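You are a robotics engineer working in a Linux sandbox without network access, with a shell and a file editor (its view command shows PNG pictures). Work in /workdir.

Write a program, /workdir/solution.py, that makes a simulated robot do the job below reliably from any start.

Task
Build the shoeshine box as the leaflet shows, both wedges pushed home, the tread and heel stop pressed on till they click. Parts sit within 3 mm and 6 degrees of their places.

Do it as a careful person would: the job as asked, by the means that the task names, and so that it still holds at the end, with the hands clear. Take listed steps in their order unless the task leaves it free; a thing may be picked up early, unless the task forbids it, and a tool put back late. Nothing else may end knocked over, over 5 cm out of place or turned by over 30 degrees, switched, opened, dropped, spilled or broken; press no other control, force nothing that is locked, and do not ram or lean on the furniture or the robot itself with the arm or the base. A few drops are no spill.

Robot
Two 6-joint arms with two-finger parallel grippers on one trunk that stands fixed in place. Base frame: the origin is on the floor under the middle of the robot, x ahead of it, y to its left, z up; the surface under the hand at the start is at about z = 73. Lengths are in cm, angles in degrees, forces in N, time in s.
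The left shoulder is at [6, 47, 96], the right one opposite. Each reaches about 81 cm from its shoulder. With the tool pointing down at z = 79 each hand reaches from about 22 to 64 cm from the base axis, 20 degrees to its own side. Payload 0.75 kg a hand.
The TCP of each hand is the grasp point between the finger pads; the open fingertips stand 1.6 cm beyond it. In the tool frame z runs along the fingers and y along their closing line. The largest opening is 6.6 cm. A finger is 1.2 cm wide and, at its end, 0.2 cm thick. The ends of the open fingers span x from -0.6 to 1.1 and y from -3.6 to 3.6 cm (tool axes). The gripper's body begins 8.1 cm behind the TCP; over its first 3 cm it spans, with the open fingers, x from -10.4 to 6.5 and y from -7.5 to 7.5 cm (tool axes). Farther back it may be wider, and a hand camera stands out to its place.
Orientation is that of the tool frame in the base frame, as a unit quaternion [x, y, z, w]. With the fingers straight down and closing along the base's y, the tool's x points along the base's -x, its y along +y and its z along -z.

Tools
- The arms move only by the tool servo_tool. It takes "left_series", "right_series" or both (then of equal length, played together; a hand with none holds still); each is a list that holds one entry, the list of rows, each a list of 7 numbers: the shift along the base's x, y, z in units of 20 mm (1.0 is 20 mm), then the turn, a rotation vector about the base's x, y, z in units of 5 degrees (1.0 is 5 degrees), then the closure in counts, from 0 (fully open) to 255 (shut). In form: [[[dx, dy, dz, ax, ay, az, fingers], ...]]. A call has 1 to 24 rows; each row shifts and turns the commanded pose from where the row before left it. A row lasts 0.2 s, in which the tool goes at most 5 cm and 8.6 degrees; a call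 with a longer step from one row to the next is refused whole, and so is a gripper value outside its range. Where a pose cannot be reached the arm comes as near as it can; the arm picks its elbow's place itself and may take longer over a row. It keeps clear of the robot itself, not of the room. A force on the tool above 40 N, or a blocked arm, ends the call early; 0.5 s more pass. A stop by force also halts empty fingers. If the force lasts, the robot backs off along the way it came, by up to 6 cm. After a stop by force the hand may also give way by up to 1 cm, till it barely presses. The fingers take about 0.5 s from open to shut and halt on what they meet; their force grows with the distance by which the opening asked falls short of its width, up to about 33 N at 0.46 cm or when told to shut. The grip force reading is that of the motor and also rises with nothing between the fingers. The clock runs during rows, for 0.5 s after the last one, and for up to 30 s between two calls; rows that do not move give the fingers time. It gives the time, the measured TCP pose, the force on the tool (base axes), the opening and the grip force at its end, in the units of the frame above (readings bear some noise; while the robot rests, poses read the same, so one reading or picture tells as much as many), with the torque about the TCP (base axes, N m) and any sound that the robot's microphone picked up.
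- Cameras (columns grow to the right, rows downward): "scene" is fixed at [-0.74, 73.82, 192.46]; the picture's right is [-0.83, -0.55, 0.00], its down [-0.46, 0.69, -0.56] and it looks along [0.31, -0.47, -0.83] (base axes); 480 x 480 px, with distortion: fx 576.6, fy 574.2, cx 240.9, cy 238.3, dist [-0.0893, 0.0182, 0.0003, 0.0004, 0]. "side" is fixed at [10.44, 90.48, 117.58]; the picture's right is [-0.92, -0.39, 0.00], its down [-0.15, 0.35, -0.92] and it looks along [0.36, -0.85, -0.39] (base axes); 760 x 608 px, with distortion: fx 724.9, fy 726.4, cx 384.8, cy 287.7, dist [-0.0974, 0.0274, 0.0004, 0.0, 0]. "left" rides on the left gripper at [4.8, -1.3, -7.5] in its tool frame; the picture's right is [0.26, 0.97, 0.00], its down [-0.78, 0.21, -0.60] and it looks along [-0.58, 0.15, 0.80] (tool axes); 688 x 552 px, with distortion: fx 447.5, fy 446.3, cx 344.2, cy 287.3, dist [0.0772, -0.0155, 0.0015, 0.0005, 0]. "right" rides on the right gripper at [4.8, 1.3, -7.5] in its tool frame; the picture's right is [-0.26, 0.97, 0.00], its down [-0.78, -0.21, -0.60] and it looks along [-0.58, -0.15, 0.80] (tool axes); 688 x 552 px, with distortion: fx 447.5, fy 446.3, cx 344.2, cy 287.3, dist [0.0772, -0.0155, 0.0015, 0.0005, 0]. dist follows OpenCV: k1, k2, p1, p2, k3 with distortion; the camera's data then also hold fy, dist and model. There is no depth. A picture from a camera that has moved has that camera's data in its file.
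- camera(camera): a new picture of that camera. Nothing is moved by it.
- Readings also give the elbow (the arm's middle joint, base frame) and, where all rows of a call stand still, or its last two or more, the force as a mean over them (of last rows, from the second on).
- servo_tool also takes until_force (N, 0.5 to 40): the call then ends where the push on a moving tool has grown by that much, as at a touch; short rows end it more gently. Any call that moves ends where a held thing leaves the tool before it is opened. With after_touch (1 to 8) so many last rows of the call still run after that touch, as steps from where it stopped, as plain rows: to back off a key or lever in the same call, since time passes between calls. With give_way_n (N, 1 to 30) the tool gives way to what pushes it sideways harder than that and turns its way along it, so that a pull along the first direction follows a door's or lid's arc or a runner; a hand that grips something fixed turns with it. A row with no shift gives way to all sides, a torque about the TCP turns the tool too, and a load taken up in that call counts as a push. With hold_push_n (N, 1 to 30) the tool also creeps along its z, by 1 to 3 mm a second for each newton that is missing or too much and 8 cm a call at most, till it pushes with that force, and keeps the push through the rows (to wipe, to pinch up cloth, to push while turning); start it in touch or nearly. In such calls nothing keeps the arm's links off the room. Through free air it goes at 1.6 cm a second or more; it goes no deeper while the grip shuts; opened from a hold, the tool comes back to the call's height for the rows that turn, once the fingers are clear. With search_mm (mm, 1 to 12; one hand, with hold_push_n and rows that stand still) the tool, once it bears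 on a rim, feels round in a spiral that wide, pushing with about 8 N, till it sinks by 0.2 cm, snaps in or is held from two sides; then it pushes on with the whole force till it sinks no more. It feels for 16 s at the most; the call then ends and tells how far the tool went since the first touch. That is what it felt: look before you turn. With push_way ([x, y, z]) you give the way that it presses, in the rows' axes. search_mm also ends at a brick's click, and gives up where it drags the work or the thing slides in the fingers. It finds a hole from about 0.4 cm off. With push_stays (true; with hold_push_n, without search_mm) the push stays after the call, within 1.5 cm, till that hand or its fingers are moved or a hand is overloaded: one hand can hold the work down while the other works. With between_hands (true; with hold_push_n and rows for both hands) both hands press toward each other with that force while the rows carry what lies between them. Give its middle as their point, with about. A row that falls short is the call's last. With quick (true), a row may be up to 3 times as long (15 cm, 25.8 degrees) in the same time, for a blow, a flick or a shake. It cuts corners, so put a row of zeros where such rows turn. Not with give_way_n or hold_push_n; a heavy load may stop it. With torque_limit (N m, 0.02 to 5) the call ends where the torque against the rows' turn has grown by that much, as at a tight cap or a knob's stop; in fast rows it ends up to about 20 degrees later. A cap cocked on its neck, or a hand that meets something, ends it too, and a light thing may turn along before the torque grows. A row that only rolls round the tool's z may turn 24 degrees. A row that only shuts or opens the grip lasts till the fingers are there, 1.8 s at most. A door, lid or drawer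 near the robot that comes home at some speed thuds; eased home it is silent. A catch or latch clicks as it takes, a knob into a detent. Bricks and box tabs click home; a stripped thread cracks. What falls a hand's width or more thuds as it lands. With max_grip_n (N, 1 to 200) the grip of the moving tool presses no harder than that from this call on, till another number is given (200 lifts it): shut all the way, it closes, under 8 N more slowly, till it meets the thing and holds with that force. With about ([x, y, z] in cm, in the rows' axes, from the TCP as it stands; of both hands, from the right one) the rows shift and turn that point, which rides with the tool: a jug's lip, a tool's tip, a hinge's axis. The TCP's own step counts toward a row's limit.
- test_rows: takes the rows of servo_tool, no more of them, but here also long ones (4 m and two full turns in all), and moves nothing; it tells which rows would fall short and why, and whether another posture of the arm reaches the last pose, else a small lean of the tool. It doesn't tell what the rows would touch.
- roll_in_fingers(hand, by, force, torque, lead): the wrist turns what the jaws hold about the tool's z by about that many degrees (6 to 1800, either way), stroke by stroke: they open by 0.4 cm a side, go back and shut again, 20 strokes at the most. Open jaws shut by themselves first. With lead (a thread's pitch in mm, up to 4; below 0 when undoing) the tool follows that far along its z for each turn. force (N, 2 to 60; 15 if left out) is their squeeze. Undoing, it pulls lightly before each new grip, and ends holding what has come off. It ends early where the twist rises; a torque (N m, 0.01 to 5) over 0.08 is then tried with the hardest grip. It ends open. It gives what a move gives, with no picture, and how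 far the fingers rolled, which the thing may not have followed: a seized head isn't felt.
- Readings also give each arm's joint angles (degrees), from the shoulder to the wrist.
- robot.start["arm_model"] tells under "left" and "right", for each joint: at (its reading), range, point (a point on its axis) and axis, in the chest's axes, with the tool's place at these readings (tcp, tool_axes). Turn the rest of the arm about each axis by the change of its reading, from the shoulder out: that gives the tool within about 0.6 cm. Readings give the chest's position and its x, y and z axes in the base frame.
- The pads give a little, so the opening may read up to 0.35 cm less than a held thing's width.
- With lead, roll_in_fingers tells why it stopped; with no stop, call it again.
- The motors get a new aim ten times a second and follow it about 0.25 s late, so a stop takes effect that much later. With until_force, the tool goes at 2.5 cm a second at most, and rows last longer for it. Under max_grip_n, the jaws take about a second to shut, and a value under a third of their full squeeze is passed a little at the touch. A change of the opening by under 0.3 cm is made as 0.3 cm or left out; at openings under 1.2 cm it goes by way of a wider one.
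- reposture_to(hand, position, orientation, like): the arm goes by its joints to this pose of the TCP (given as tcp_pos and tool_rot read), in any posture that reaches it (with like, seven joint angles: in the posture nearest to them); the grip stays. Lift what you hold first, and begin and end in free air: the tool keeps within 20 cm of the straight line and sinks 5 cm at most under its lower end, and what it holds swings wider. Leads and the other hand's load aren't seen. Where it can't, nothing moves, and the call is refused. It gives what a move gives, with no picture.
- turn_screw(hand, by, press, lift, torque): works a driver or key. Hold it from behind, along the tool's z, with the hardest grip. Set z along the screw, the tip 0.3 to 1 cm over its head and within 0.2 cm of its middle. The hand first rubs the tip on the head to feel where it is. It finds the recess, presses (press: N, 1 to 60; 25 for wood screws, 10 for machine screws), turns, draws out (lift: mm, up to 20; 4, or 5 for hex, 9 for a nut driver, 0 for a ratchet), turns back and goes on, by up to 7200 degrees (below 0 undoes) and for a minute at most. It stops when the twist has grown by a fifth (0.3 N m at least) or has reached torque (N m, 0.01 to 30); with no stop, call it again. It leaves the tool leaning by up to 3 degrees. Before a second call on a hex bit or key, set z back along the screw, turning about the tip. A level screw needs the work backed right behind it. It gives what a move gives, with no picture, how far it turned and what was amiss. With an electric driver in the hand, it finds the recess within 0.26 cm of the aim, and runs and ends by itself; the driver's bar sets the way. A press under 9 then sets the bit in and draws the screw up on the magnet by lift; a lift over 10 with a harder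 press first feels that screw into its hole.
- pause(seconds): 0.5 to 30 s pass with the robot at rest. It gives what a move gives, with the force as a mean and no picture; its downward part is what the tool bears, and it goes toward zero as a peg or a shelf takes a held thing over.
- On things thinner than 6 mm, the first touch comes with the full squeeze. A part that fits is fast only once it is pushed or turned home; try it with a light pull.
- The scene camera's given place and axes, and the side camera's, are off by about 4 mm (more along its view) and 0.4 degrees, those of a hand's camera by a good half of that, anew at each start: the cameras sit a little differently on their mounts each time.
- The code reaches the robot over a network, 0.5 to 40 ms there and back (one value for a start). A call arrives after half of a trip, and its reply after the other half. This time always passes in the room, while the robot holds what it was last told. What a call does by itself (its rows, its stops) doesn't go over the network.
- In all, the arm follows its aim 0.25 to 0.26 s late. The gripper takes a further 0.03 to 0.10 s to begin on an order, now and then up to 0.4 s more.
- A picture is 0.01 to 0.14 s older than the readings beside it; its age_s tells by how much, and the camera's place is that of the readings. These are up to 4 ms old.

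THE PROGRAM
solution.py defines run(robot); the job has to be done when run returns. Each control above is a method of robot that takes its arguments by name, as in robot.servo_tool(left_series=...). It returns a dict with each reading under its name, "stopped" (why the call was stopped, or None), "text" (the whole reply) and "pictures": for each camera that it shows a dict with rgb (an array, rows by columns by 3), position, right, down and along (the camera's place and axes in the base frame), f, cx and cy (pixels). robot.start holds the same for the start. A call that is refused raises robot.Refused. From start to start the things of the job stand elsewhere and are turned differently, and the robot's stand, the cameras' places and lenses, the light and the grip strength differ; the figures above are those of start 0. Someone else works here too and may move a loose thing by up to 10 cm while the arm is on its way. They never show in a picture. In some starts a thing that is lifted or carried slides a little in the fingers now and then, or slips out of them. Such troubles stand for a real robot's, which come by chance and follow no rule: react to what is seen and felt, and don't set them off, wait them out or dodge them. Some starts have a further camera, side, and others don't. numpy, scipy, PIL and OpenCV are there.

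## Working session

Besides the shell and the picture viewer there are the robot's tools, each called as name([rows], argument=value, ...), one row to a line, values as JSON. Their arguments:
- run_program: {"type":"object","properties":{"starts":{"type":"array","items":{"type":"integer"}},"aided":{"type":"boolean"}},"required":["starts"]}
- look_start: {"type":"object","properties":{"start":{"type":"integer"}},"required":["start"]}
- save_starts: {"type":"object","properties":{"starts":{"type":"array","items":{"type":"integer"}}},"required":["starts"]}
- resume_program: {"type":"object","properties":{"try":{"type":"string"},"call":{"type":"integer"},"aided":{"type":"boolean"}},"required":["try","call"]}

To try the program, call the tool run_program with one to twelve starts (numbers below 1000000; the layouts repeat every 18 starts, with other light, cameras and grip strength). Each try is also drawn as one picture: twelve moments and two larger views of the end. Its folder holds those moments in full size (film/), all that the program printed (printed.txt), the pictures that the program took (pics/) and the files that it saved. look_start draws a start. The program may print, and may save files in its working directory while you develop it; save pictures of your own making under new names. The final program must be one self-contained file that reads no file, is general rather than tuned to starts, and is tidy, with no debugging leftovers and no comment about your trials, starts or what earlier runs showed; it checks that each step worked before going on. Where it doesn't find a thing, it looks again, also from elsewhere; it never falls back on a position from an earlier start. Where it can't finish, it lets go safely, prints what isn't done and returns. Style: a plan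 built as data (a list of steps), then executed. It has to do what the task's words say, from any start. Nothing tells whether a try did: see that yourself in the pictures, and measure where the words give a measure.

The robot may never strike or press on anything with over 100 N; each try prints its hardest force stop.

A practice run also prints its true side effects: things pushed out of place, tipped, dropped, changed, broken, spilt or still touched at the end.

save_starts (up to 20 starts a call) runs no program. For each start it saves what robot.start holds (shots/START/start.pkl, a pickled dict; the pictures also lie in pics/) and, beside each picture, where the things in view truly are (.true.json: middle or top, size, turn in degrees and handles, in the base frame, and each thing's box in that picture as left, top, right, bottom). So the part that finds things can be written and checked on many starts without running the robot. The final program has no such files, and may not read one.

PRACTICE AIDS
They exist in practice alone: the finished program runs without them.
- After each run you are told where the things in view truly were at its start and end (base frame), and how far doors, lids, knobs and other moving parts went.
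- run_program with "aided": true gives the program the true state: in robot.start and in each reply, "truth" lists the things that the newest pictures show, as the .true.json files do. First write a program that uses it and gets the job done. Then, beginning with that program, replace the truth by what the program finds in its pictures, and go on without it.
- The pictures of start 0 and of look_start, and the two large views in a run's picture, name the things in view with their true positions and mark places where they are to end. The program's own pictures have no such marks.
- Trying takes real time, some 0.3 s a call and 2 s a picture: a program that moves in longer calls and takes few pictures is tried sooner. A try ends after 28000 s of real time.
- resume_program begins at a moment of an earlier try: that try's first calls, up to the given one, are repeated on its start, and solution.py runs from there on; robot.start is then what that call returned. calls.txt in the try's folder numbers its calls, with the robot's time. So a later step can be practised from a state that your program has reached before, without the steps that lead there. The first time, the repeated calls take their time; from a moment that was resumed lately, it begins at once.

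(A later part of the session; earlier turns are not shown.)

```bash
cd /workdir; cat > /tmp/t7.py <<'E'
exec(open('/workdir/dev/lab.py').read())
shop=ck('020_start22',895); rng=np.random.default_rng(1)
import collections; C=collections.Counter(); T=[]
_wo=way_out; used=[0]
def way_out(*a): used[0]=1; return _wo(*a)
for arm in shop.arms: arm.q=PARK.copy()
part=shop.loose(WEDGE)[0]; places,cr=free_places(shop,part)
near=[p for p in places if np.linalg.norm(p[:2,3]-(42,3))<25][:70]
for p in near:
    part.pose=p
    for arm in shop.arms:
        c=hold_costs(shop.scene,arm,GRASPS[WEDGE],p[None],[LIFT*Z],shop.scene.things)[0]+[g.cost for g in GRASPS[WEDGE]]
        if c.min()<14:
            used[0]=0; t0=time.process_time(); r=route(shop.scene,arm,arm.solve(backed(p@GRASPS[WEDGE][c.argmin()].pose)),shop.rig.other(arm)); T.append(time.process_time()-t0)
            C[(used[0],r is not None)]+=1
            if used[0] and r is not None: print(len(r),shop.scene.room(arm,r,6.6,shop.scene.things).min(),shop.scene.room(arm,r[-1:],6.6,shop.scene.things))
print(C,max(T))
E
python /tmp/t7.py & cat > /tmp/t8.py <<'E'
exec(open('/workdir/dev/lab.py').read())
shop=ck('015_start9',453)
V=list(views('015_start9',shop.rig.calibration,454,507,115).values()); print(len(V))
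t=shop.scene.of(SIDE)[0]; t.pose=at(*t.middle[:2],0,heading(t.pose))@SIDE.resting(np.eye(3))
r=shop.scene.of(RACK)[0]
t0=time.process_time(); print(shop.find_again(V,t),t.middle,t.pose[:3,:3],time.process_time()-t0)
track('015_start9','side',440,507,115)
vs=nearest_views(V,[t],shop.scene.but(t),3); ims=[overlay(v,[t],1,shop.scene.things) for v in vs]
shop=ck('020_start24',525); print([(t.kind.name,t.middle) for t in shop.scene.things]); track('020_start24','end',290,530)
sheet(ims,3,0.7)
E
python /tmp/t8.py; wait
```

```text
Counter({(0, True): 76}) 0.12360840300000042
22
   0    hint side board -0.15 [-0.45  0.16  0.  ]
   0    scan side board False 0.19 [-4.05 -2.28  0.03]
   0    found side board [0.26 0.29 0.79 0.26] [26.59 40.2  75.24] [0.   0.84 0.54]
True [26.59 40.2  75.24] [[-0.06 -0.54  0.84]
 [ 1.   -0.03  0.05]
 [ 0.    0.84  0.54]] 69.016430661
460 red side board [26.7, 40.1, 75.2] -87.0 58
460 red side board [48.7, 3.7, 78.2] 88.0 0
[('side board', array([34.06, 33.65, 77.24])), ('side board', array([39.59, 34.1 , 77.22])), ('rack', array([47.47, 32.1 , 74.64])), ('bridge', array([29.  ,  1.22, 73.69])), ('fittings board', array([ 42.93, -37.49,  74.18])), ('footrest', array([ 27.19, -36.3 ,  73.63])), ('divider', array([ 19.24, -41.71,  76.51])), ('end board', array([43.11, 15.79, 77.3 ])), ('wedge', array([ 37.89, -17.46,  73.8 ])), ('wedge', array([ 21.39, -35.68,  73.83])), ('pillar', array([ 56.05, -30.42,  75.79])), ('pillar', array([ 32.37, -20.48,  75.79])), ('heel stop', array([ 46.88, -49.66,  73.67])), ('tread', array([ 51.31, -18.29,  73.7 ]))]
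290 end board [55.8, 30.9, 83.2] -97.0 0
290 end board [44.6, -9.5, 84.5] -174.0 1
305 end board [35.5, 49.5, 103.2] 95.0 52
331 end board [43.4, 15.4, 77.8] -43.0 103
331 end board [44.1, -5.6, 87.9] -175.0 37
344 end board [44.1, -5.2, 86.0] -175.0 38
364 end board [43.2, -9.5, 75.3] -177.0 90
```

View /tmp/a.png

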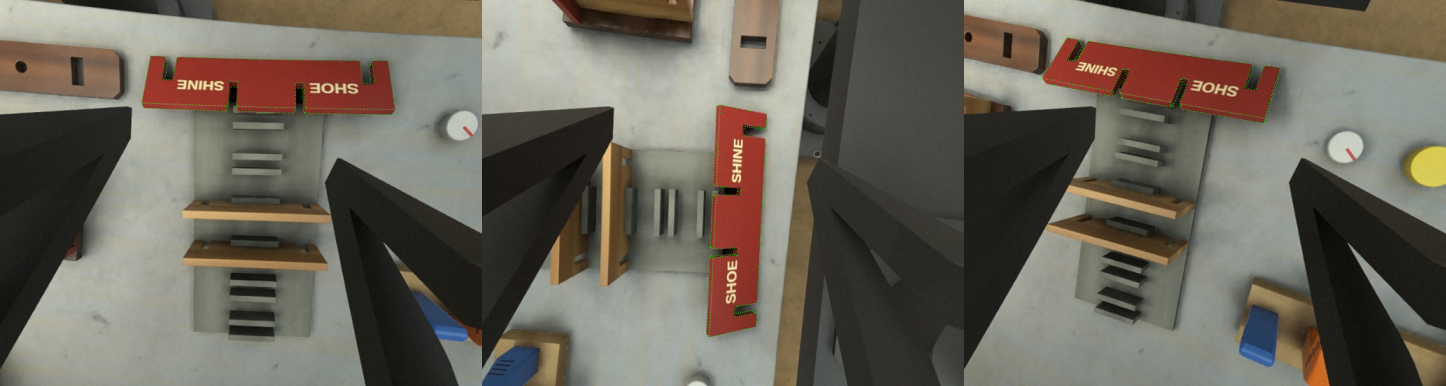

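```bash
cd /workdir; wc -c src/*
```

```text
  6963 src/00_geometry.py
 10431 src/10_parts.py
  3493 src/15_body.py
 20167 src/20_vision.py
 19113 src/25_finding.py
  7126 src/30_motion.py
 14715 src/40_planning.py
 14873 src/50_workshop.py
 11801 src/55_making_room.py
 20839 src/60_assembly.py
  4636 src/65_pressing.py
  2390 src/70_plan.py
136547 total
```

```bash
cd /workdir; cat src/00_geometry.py src/10_parts.py src/15_body.py
```

```text
"""Builds the shoeshine box of the leaflet with two arms and their hand cameras.

Lengths are in cm and angles in degrees, poses are 4 x 4 matrices in the base frame.
"""
import copy
import itertools
from contextlib import contextmanager, suppress
from dataclasses import dataclass, field, replace
from functools import cached_property

import cv2
import numpy as np
from scipy.ndimage import distance_transform_edt
from scipy.optimize import least_squares
from scipy.spatial import ConvexHull, cKDTree
from scipy.spatial.transform import Rotation

# ---------------------------------------------------------------- geometry

X, Y, Z = np.eye(3)
TABLE = 73.0


class Trouble(Exception):
    """A step did not come out as it should."""

    def __init__(self, text, missing=None):
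        super().__init__(text)
        self.missing = missing


def unit(v):
    v = np.asarray(v, float)
    return v / np.maximum(np.linalg.norm(v, axis=-1, keepdims=True), 1e-12)


def turn(axis, angle):
    """Rotation matrices about one axis, for any array of angles."""
    a = np.radians(np.asarray(angle, float))[..., None, None]
    k = np.cross(np.eye(3), axis)
    return np.eye(3) + np.sin(a) * k + (1 - np.cos(a)) * (k @ k)


def spin(vector):
    return turn(unit(vector), np.linalg.norm(vector))


def spin_of(rotation):
    return Rotation.from_matrix(rotation).as_rotvec(degrees=True)


def frame(rotation=np.eye(3), place=(0, 0, 0)):
    rotation, place = np.asarray(rotation, float), np.asarray(place, float)
    pose = np.zeros(np.broadcast_shapes(rotation.shape[:-2], place.shape[:-1]) + (4, 4))
    pose[..., :3, :3], pose[..., :3, 3], pose[..., 3, 3] = rotation, place, 1
    return pose


def at(x=0.0, y=0.0, z=0.0, yaw=0.0):
    return frame(turn(Z, yaw), np.stack(np.broadcast_arrays(x, y, z), -1))


def inverse(pose):
    back = np.swapaxes(pose[..., :3, :3], -1, -2)
    return frame(back, -(back @ pose[..., :3, 3:])[..., 0])


def carry(pose, points):
    return np.asarray(points, float) @ np.swapaxes(pose[..., :3, :3], -1, -2) + (
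        pose[:3, 3] if pose.ndim == 2 else pose[..., None, :3, 3])


def shifted(pose, shift):
    return frame(place=shift) @ pose


def nudged(pose, twist):
    """The pose after a shift (first three) and a turn about its own origin (last three), in base axes."""
    return frame(spin(twist[3:]) @ pose[:3, :3], pose[:3, 3] + twist[:3])


def motions(twists, pivot):
    """The motions that shift a pivot (first three of each twist) and turn about it (last three)."""
    turns = Rotation.from_rotvec(twists[:, 3:], degrees=True).as_matrix()
    return frame(turns, pivot + twists[:, :3] - turns @ pivot)


def twist_to(start, end):
    return np.r_[end[:3, 3] - start[:3, 3], spin_of(end[:3, :3] @ start[:3, :3].T)]


def apart(start, end):
    twist = twist_to(start, end)
    return np.linalg.norm(twist[:3]), np.linalg.norm(twist[3:])


def between(start, end, step=1.0, angle=3.0):
    """Poses along the straight way from start (left out) to end."""
    twist, (far, turned) = twist_to(start, end), apart(start, end)
    count = int(max(far / step, turned / angle)) + 1
    return np.array([nudged(start, twist * k / count) for k in range(1, count + 1)])


def heading(pose):
    return np.degrees(np.arctan2(pose[1, 0], pose[0, 0]))


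def wrapped(angle, period=360):
    return (angle + period / 2) % period - period / 2


# ---------------------------------------------------------------- kinematics

SIDES = {"left": -1, "right": 1}
UPPER_ARM, FOREARM, HAND, CRANK = 30.585, 30.0, 19.972, 11.228
FLANGE = turn(Y, 90)
FAULTS = np.array([1.5, 0.6, 0.6, 3.5, 2.5, 3.5, 0.1, 0.2, 0.15, 0.25, 0.4, 0.15, 0.15, 0.15, 0.2, 0.2, 0.2])


class Linkage:
    """An arm's kinematics, from joint readings to true poses.

    Its fault holds what the readings do not show, each in units of its usual size (FAULTS): the offsets
    of the six joints, shift and tilt of the arm's base, and shift and turn of its camera.
    """

    def __init__(self, side, fault=np.zeros(len(FAULTS))):
        self.side, self.sign, self.fault = side, SIDES[side], fault
        self.offsets, shift, tilt, lens_shift, lens_turn = np.split(fault * FAULTS, [6, 9, 11, 14])
        self.base = frame(spin([*tilt, 0]), shift + (6, -47 * self.sign, 96))
        self.shoulder, self.lens = self.base[:3, 3], frame(spin(lens_turn), lens_shift)

    def chain(self, q):
        """Tool pose, and a point on and the direction of each joint's axis."""
        s, q = self.sign, q + self.offsets
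        waist = self.base[:3, :3] @ turn(Z, s * q[..., 0])
        elbow = self.shoulder + (waist @ turn(Y, q[..., 1] + CRANK))[..., 2] * UPPER_ARM
        fore = waist @ turn(Y, q[..., 1] + q[..., 2] - 90)
        wrist = elbow + fore[..., 0] * FOREARM
        bent = fore @ turn(X, s * q[..., 3]) @ turn(Y, q[..., 4])
        tool = frame(bent @ turn(X, s * q[..., 5]) @ FLANGE, wrist + bent[..., 0] * HAND)
        base = np.broadcast_to(self.shoulder, elbow.shape)
        axes = [s * waist[..., 2], waist[..., 1], waist[..., 1], s * fore[..., 0], bent[..., 1], s * bent[..., 0]]
        return tool, np.stack([base, base, elbow, wrist, wrist, wrist], -2), np.stack(axes, -2)

    def forward(self, q):
        return self.chain(q)[0]

    def solve(self, tool):
        """Joint angles for tool poses, elbow up and wrist bent down; NaN where the arm is too short."""
        s, tool = self.sign, inverse(self.base) @ tool
        wrist = tool[..., :3, 3] - HAND * tool[..., :3, 2]
        cosine = ((wrist ** 2).sum(-1) - UPPER_ARM ** 2 - FOREARM ** 2) / (2 * UPPER_ARM * FOREARM)
        bend = np.arccos(np.where(np.abs(cosine) <= 1, cosine, np.nan))
        lean = (np.arctan2(np.hypot(wrist[..., 0], wrist[..., 1]), wrist[..., 2])
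                - np.arctan2(FOREARM * np.sin(bend), UPPER_ARM + FOREARM * cosine))
        swing = np.arctan2(wrist[..., 1], wrist[..., 0])
        fore = turn(Z, np.degrees(swing)) @ turn(Y, np.degrees(lean + bend) - 90)
        m = np.swapaxes(fore, -1, -2) @ tool[..., :3, :3] @ FLANGE.T
        angles = [s * swing, lean, bend, s * np.arctan2(m[..., 1, 0], -m[..., 2, 0]),
                  np.arccos(np.clip(m[..., 0, 0], -1, 1)), s * np.arctan2(m[..., 0, 1], m[..., 0, 2])]
        return np.degrees(np.stack(angles, -1)) + [0, -CRANK, CRANK, 0, 0, 0] - self.offsets

    def twists(self, q, point):
        """How a point that rides with the tool shifts and turns for one degree of each joint (6 x 6)."""
        _, pivots, axes = self.chain(q)
        return np.vstack([np.radians(np.cross(axes, point - pivots)).T, axes.T])

    def levers(self, q, camera):
        """How the camera, which has this pose, shifts and turns with each unit of the fault."""
        eye, tilts = camera[:3, 3], np.array([X, Y])
        tilting = np.c_[np.radians(np.cross(tilts, eye - self.shoulder)), tilts].T
        return np.c_[self.twists(q, eye), np.eye(6, 3), tilting, np.kron(np.eye(2), camera[:3, :3])] * FAULTS


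# ---------------------------------------------------------------- the kit

UPRIGHT = frame(turn(X, 90))
GRAIN, HALO = 0.1, 4.0


class Prism:
    """Outlines (the first with the solid inside, the others holes) drawn out along z, with an optional round edge."""

    def __init__(self, loops, low, high, pose=frame(), radius=0.0, spacing=0.35, sharp=(True, True)):
        loops = [np.asarray(loop, float) for loop in loops]
        turning = [cv2.contourArea(loop.astype(np.float32), True) > 0 for loop in loops]
        self.loops = [loop if (k == 0) == turning[k] else loop[::-1] for k, loop in enumerate(loops)]
        self.low, self.high, self.pose, self.radius, self.spacing, self.sharp = low, high, pose, radius, spacing, sharp
        self.starts = np.vstack(self.loops)
        self.ends = np.vstack([np.roll(loop, -1, 0) for loop in self.loops])
        self.box = np.array([np.r_[loops[0].min(0), low], np.r_[loops[0].max(0), high]])
        self.corner = self.box[0, :2] - HALO
        solid = np.zeros(((np.ptp(self.box, axis=0)[1::-1] + 2 * HALO) / GRAIN).astype(int), np.uint8)
        cv2.fillPoly(solid, [np.round((loop - self.corner) / GRAIN * 16).astype(np.int32) for loop in loops], 1, shift=4)
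        outside, inside = (cv2.distanceTransform(m, cv2.DIST_L2, 5) for m in (1 - solid, solid))
        self.field = (outside - np.maximum(inside - 1, 0)) * GRAIN

    def edges(self):
        """Rows of point, direction, the two faces' normals, length, radius, and whether the edge is sharp."""
        rows = []

        def add(start, end, first, second, sharp):
            length = np.linalg.norm(end - start)
            count = max(1, round(length / self.spacing))
            rows.extend(np.r_[start + (end - start) * (k + 0.5) / count, unit(end - start), first, second,
                              length / count, self.radius, sharp and not self.radius] for k in range(count))

        for loop in self.loops:
            steps = np.roll(loop, -1, 0) - loop
            normals = unit(np.c_[steps[:, 1], -steps[:, 0], np.zeros(len(loop))])
            for point, step, normal, before in zip(loop, steps, normals, np.roll(normals, 1, 0)):
                add(np.r_[point, self.high], np.r_[point + step, self.high], normal, Z, self.sharp[1])
                add(np.r_[point, self.low], np.r_[point + step, self.low], normal, -Z, self.sharp[0])
                add(np.r_[point, self.low], np.r_[point, self.high], normal, before, normal @ before < 0.8)
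        rows = np.array(rows)
        rows[:, :12] = (rows[:, :12].reshape(-1, 3) @ self.pose[:3, :3].T).reshape(-1, 12)
        rows[:, :3] += self.pose[:3, 3]
        return rows

    def distance(self, points):
        """Signed distance of points given in the frame of the part."""
        p = carry(inverse(self.pose), points)
        cell = np.round((p[:, :2] - self.corner) / GRAIN).astype(int)
        kept = np.clip(cell, 0, np.array(self.field.shape[::-1]) - 1)
        flat = self.field[kept[:, 1], kept[:, 0]] + np.abs(cell - kept).max(1) * GRAIN
        tall = np.maximum(self.low - p[:, 2], p[:, 2] - self.high)
        outside = np.hypot(np.maximum(flat, 0), np.maximum(tall, 0))
        return outside + np.minimum(np.maximum(flat, tall), 0) - self.radius

    def hides(self, eye, points):
        """Which of the points the prism hides from the eye, all in the frame of the part."""
        back = inverse(self.pose)
        eye = carry(back, eye)
        rays = carry(back, points) - eye + 1e-9
        walls = np.sort((self.box[None] - eye) / rays[:, None], 1)
        enter, leave = np.maximum(walls[:, 0].max(1), 0), np.minimum(walls[:, 1].min(1), 1)
        hidden = enter < leave
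        ray = rays[hidden, :2]
        a, b = self.starts - eye[:2], self.ends - eye[:2]
        side_a, side_b = (ray[:, :1] * c[:, 1] - ray[:, 1:] * c[:, 0] for c in (a, b))
        crossing = (side_a > 0) != (side_b > 0)
        where = (a[:, 0] * b[:, 1] - a[:, 1] * b[:, 0]) / np.where(crossing, side_b - side_a, 1)
        before = (crossing & (where < enter[hidden, None] + 1e-9)).sum(1)
        within = (crossing & (where < leave[hidden, None])).sum(1) - before
        hidden[hidden] = (before % 2 == 1) | (within > 0)
        return hidden


def oblong(length, width, x=0.0, y=0.0):
    return np.array([(1, -1), (1, 1), (-1, 1), (-1, -1)]) * (length / 2, width / 2) + (x, y)


def disc(diameter, x=0.0, y=0.0, sides=16):
    a = np.arange(sides) * 2 * np.pi / sides
    return np.c_[np.cos(a), np.sin(a)] * diameter / (1 + np.cos(np.pi / sides)) + (x, y)


def mirrored(half, axis=0):
    half = np.array(half, float)
    return np.vstack([half, half[::-1] * ((-1, 1), (1, -1))[axis]])


def notch(x, width, mouth, depth, lead=0.15):
    """A notch in an outline that runs toward +x along its lower edge, or toward -x along its upper edge."""
    s = np.sign(depth)
    w, c = s * width / 2, s * lead
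    return [(x - w - c, mouth), (x - w, mouth + c), (x - w, mouth + depth),
            (x + w, mouth + depth), (x + w, mouth + c), (x + w + c, mouth)]


def board(half, thickness, holes=()):
    return [Prism([mirrored(half), *holes], -thickness / 2, thickness / 2, UPRIGHT)]


def peg(diameter, low, high, x=0.0):
    return Prism([disc(diameter - 0.2, x)], low + 0.1, high - 0.1, radius=0.1, spacing=0.15)


class Kind:
    """A sort of thing: its shape as it sits in the box, its colour, the rolls about its x with which it
    can lie, and the turns that leave it the same: about its z, and over about its x."""

    def __init__(self, name, prisms, colour=None, rolls=(0,), turns=(0, 180), over=(0,), count=1):
        self.name, self.prisms, self.colour, self.rolls, self.count = name, prisms, colour, rolls, count
        self.edges = np.vstack([prism.edges() for prism in prisms])
        points = self.edges[:, :3] + unit(self.edges[:, 6:9] + self.edges[:, 9:12]) * self.edges[:, 13:14]
        self.skin = points[np.unique(np.round(points / 0.6), axis=0, return_index=True)[1]]
        self.hull = points[ConvexHull(points).vertices]
        self.middle, self.half = (points.min(0) + points.max(0)) / 2, np.ptp(points, axis=0) / 2
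        self.reach = np.linalg.norm(points - self.middle, axis=1).max()
        centre = frame(place=self.middle)
        self.twins = np.array([centre @ frame(turn(X, b) @ turn(Z, a)) @ inverse(centre) for b in over for a in turns])

    def distance(self, points):
        return np.min([prism.distance(points) for prism in self.prisms], 0)

    def resting(self, rotation, height=TABLE):
        """The pose with this turn in which it lies at a height, its middle over the origin."""
        place = -rotation @ self.middle
        return frame(rotation, (place[0], place[1], height - (self.hull @ rotation[2]).min()))


SOLE = [(-9.2, 0.95), (-8.9, 1.55), (-8.5, 2.0), (-8, 2.3), (-7, 2.53), (-6, 2.6), (-5, 2.6), (-4, 2.53), (-3, 2.35),
        (-2, 2.1), (-1, 2.0), (0, 2.05), (1, 2.2), (2, 2.45), (3, 2.7), (4, 2.85), (5, 2.9), (6, 2.8), (7, 2.5),
        (8, 1.95), (9.2, 0.9)]
TREAD_END = [(1.9, -2.2), (2.5, -2.04), (2.94, -1.6), (3.1, -1.0), (3.1, 1.0), (2.94, 1.6), (2.5, 2.04), (1.9, 2.2)]

FLOOR = Kind("floor", [Prism([oblong(28, 16), oblong(1.32, 7.15, 11.5), oblong(1.32, 7.15, -11.5)], 0, 1.7)], "brown")
END = Kind("end board", board(
    [(3.35, -1.2), (3.5, -1.05), (3.5, 0), (8, 0), (8, 7), *notch(6.2, 1.0, 7, -3.55), (4.75, 7),
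     (2.75, 13.5), (1.5, 13.5), (1.5, 17.4), (1.2, 17.7)], 1.2, [oblong(1.1, 1.36, 0, 15.53)]), "tan", (0, 90), count=2)
SIDE = Kind("side board", board(
    [*notch(11.5, 1.32, 0, 3.5), (14, 0), (14, 7), *notch(3.8, 1.0, 7, -3.5)], 0.9), "red", (0, 90, 180), count=2)
DIVIDER = Kind("divider", board([*notch(6.2, 1.0, 0, 3.5), (8, 0), (8, 7)], 0.9), "tan", (0, 90, 180), count=2)
BRIDGE = Kind("bridge", [Prism(
    [mirrored([(15.7, -2.75), (16.5, -1.95), (16.5, 1.95), (15.7, 2.75)]), oblong(1.4, 3.15, 11.5),
     oblong(1.4, 3.15, -11.5), disc(1.32, 5), disc(1.32, -5)], 0, 1.4)], "brown", (0, 90), over=(0, 180))
WEDGE = Kind("wedge", [Prism(
    [[(-2.8, 0), (2.8, 0), (2.8, 0.6), (2.65, 0.77), (-2.8, 1.55)]], -0.5, 0.5, UPRIGHT, spacing=0.15)],
    "red", (0, 90, -90, 180), (0,), count=2)
PILLAR = Kind("pillar", [
    peg(1.2, -1.1, 4.5), Prism([disc(2.48, sides=24)], 0.8, 2.6, spacing=0.2, sharp=(False, False)),
    Prism([disc(3.0, sides=32)], 0, 0.5, sharp=(True, False)), Prism([disc(3.0, sides=32)], 2.9, 3.4, sharp=(False, True))],
    "tan", (0, 90), range(0, 360, 15), (0, 180), 2)
FOOTREST = Kind("footrest", [Prism(
    [mirrored(SOLE, 1), disc(1.27, 5), disc(1.27, -5), disc(0.55, 2.8), disc(0.55, 7.2),
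     disc(0.55, -7.6, 1.3), disc(0.55, -7.6, -1.3)], 0, 1.2)], "grey", turns=(0,), over=(0, 180))
TREAD = Kind("tread", [Prism([mirrored(TREAD_END)], 0, 0.7, spacing=0.2),
                       peg(0.5, -0.8, 0.2, 2.2), peg(0.5, -0.8, 0.2, -2.2)], "black", (0, 180))
HEEL = Kind("heel stop", [Prism([oblong(3.6, 1.0)], 0.2, 1.2, radius=0.2, spacing=0.15),
                          peg(0.5, -0.8, 0.2, 1.3), peg(0.5, -0.8, 0.2, -1.3)], "brass", (90, 180, 0))
SLOTS = list(zip((SIDE, SIDE, DIVIDER, DIVIDER, END, END), np.arange(-2.5, 3) * 5.4))
CHEEKS = [(y + side * (kind.half[1] + 0.45) + dy, z) for kind, y in SLOTS for side in (-1, 1)
          for dy, z in ((-0.4, 0.8), (-0.4, 3.2), (0.4, 3.2), (0.4, 0.8))]
RACK = Kind("rack", [Prism([oblong(16, 31)], 0, 0.8),
                     Prism([[(-15, 0.4), *CHEEKS, (15, 0.4)]], -3, 3, frame(np.c_[Y, Z, X]))])
TRAY = Kind("fittings board", [Prism([oblong(20, 17), disc(1.32, -6, 5.5), disc(1.32, 2, 5.5)], 0, 1.4),
                               Prism([oblong(2.7, 2.7, -4.5, -4)], 1.4, 2.4), Prism([oblong(1.9, 1.6, 5.5, -4)], 1.4, 2.4)],
            "grey", turns=(0,))
PLATFORM = Kind("platform", [Prism([oblong(14, 120, 11.2)], 78.3, 83.3, spacing=20)])


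@dataclass(eq=False)
class Thing:
    kind: Kind
    pose: np.ndarray
    seat: np.ndarray = None
    home: bool = False

    @property
    def middle(self):
        return carry(self.pose, self.kind.middle)

    def distance(self, points):
        return self.kind.distance(carry(inverse(self.pose), points))

    @property
    def skin(self):
        return carry(self.pose, self.kind.skin)


def stocked_rack():
    """The rack with the six boards that stand in it at first."""
    return [Thing(kind, at(0, y, 0.8) @ kind.resting(np.eye(3))) for kind, y in SLOTS] + [Thing(RACK, at(z=TABLE))]


# ---------------------------------------------------------------- the robot's own shape

TIP = 1.7
FINGER_LEVELS = np.array([(TIP, -0.35, 0.8, 0.0, 0.2), (-3.9, -2.35, 2.8, 0.5, 2.7),
                          (-4.6, -2.5, 2.95, 0.6, 2.9), (-7.0, -1.7, 2.1, 1.0, 2.9)])


def finger_points(heights, grown=0.0):
    """Corners of one finger's cross sections, with y counted outward from its pad."""
    rows = [[np.interp(-z, -FINGER_LEVELS[:, 0], column) for column in FINGER_LEVELS.T] for z in heights]
    return np.array([(x, y, z + grown) for z, x0, x1, y0, y1 in rows
                     for x in (x0 - grown, (x0 + x1) / 2, x1 + grown) for y in (y0 - grown / 2, y1 + grown)])


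FINGER_SKIN = finger_points([TIP, 1.1, 0.5, -0.2, -1.0, -1.9, -2.9, -3.9, -4.6, -5.8])
FINGER_SHADE = np.unique(ConvexHull(finger_points(FINGER_LEVELS[:, 0], 0.2)).equations.round(4), axis=0)
HAND_BALLS = np.array(
    [(x, y, -8.65, 1.2) for x in (-2.0, -0.5, 1.0) for y in np.linspace(-6.4, 6.4, 9)]
    + [(3.6, 1.3, -8.5, 1.1), (5.5, 1.3, -8.0, 1.5), (-0.6, 0, -11.6, 3.0), (-0.3, 0, -15.5, 3.4), (0, 0, -20, 3.8),
       (-4.5, 0, -12.2, 2.0), (-7.6, 0, -12.2, 2.9), (-9.6, 0, -11.2, 2.9)])


def hand_balls(side, opening):
    """Balls (x, y, z, radius) in the tool frame that stand for the fingers and the hand."""
    finger = np.c_[FINGER_SKIN, np.zeros(len(FINGER_SKIN))] + np.multiply.outer(opening, [(0, 0.5, 0, 0)])
    hand = np.broadcast_to(HAND_BALLS * (1, SIDES[side], 1, 1) + (0, 0, 0, 0.3), np.shape(opening) + HAND_BALLS.shape)
    return np.concatenate([finger, finger * (1, -1, 1, 1), hand], -2)


def link_balls(linkage, q):
    """Balls (x, y, z, radius) in the base frame that stand for the upper arm and the forearm."""
    pivots = linkage.chain(q)[1]
    steps = np.linspace(0.15, 1, 6)[:, None]
    spans = [pivots[..., k, None, :] * (1 - steps) + pivots[..., k + 1, None, :] * steps for k in (1, 2)]
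    centres = np.concatenate(spans, -2)
    return np.concatenate([centres, np.full(centres.shape[:-1] + (1,), 4.0)], -1)


class Posture:
    """An arm as it truly stands."""

    def __init__(self, linkage, q, opening):
        self.linkage, self.q, self.opening, self.tool = linkage, q, opening, linkage.forward(q)

    def balls(self):
        hand = HAND_BALLS * (1, self.linkage.sign, 1, 1)
        return np.vstack([np.c_[carry(self.tool, hand[:, :3]), hand[:, 3]], link_balls(self.linkage, self.q)])

    def hides(self, eye, points, own):
        hidden = np.zeros(len(points), bool)
        back = inverse(self.tool)
        for s in (1, -1):
            start, ends = (carry(back, p) * (1, s, 1) - Y * self.opening / 2 for p in (eye, points))
            here, there = (p @ FINGER_SHADE[:, :3].T + FINGER_SHADE[:, 3] for p in (start, ends))
            outer = here > 0
            with np.errstate(divide="ignore", invalid="ignore"):
                enter = np.where(there[:, outer] < 0, here[outer] / (here - there)[:, outer], 2).max(1)
                leave = np.where(there[:, ~outer] > 0, here[~outer] / (here - there)[:, ~outer], 1).min(1)
            hidden |= enter < leave
        if not own:
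            balls, rays = self.balls(), points - eye
            length = np.linalg.norm(rays, axis=1, keepdims=True)
            along = rays / length @ (balls[:, :3] - eye).T
            off = ((balls[:, :3] - eye) ** 2).sum(1) - along ** 2
            hidden |= ((off < (balls[:, 3] + 0.4) ** 2) & (along > 0) & (along < length)).any(1)
        return hidden
```

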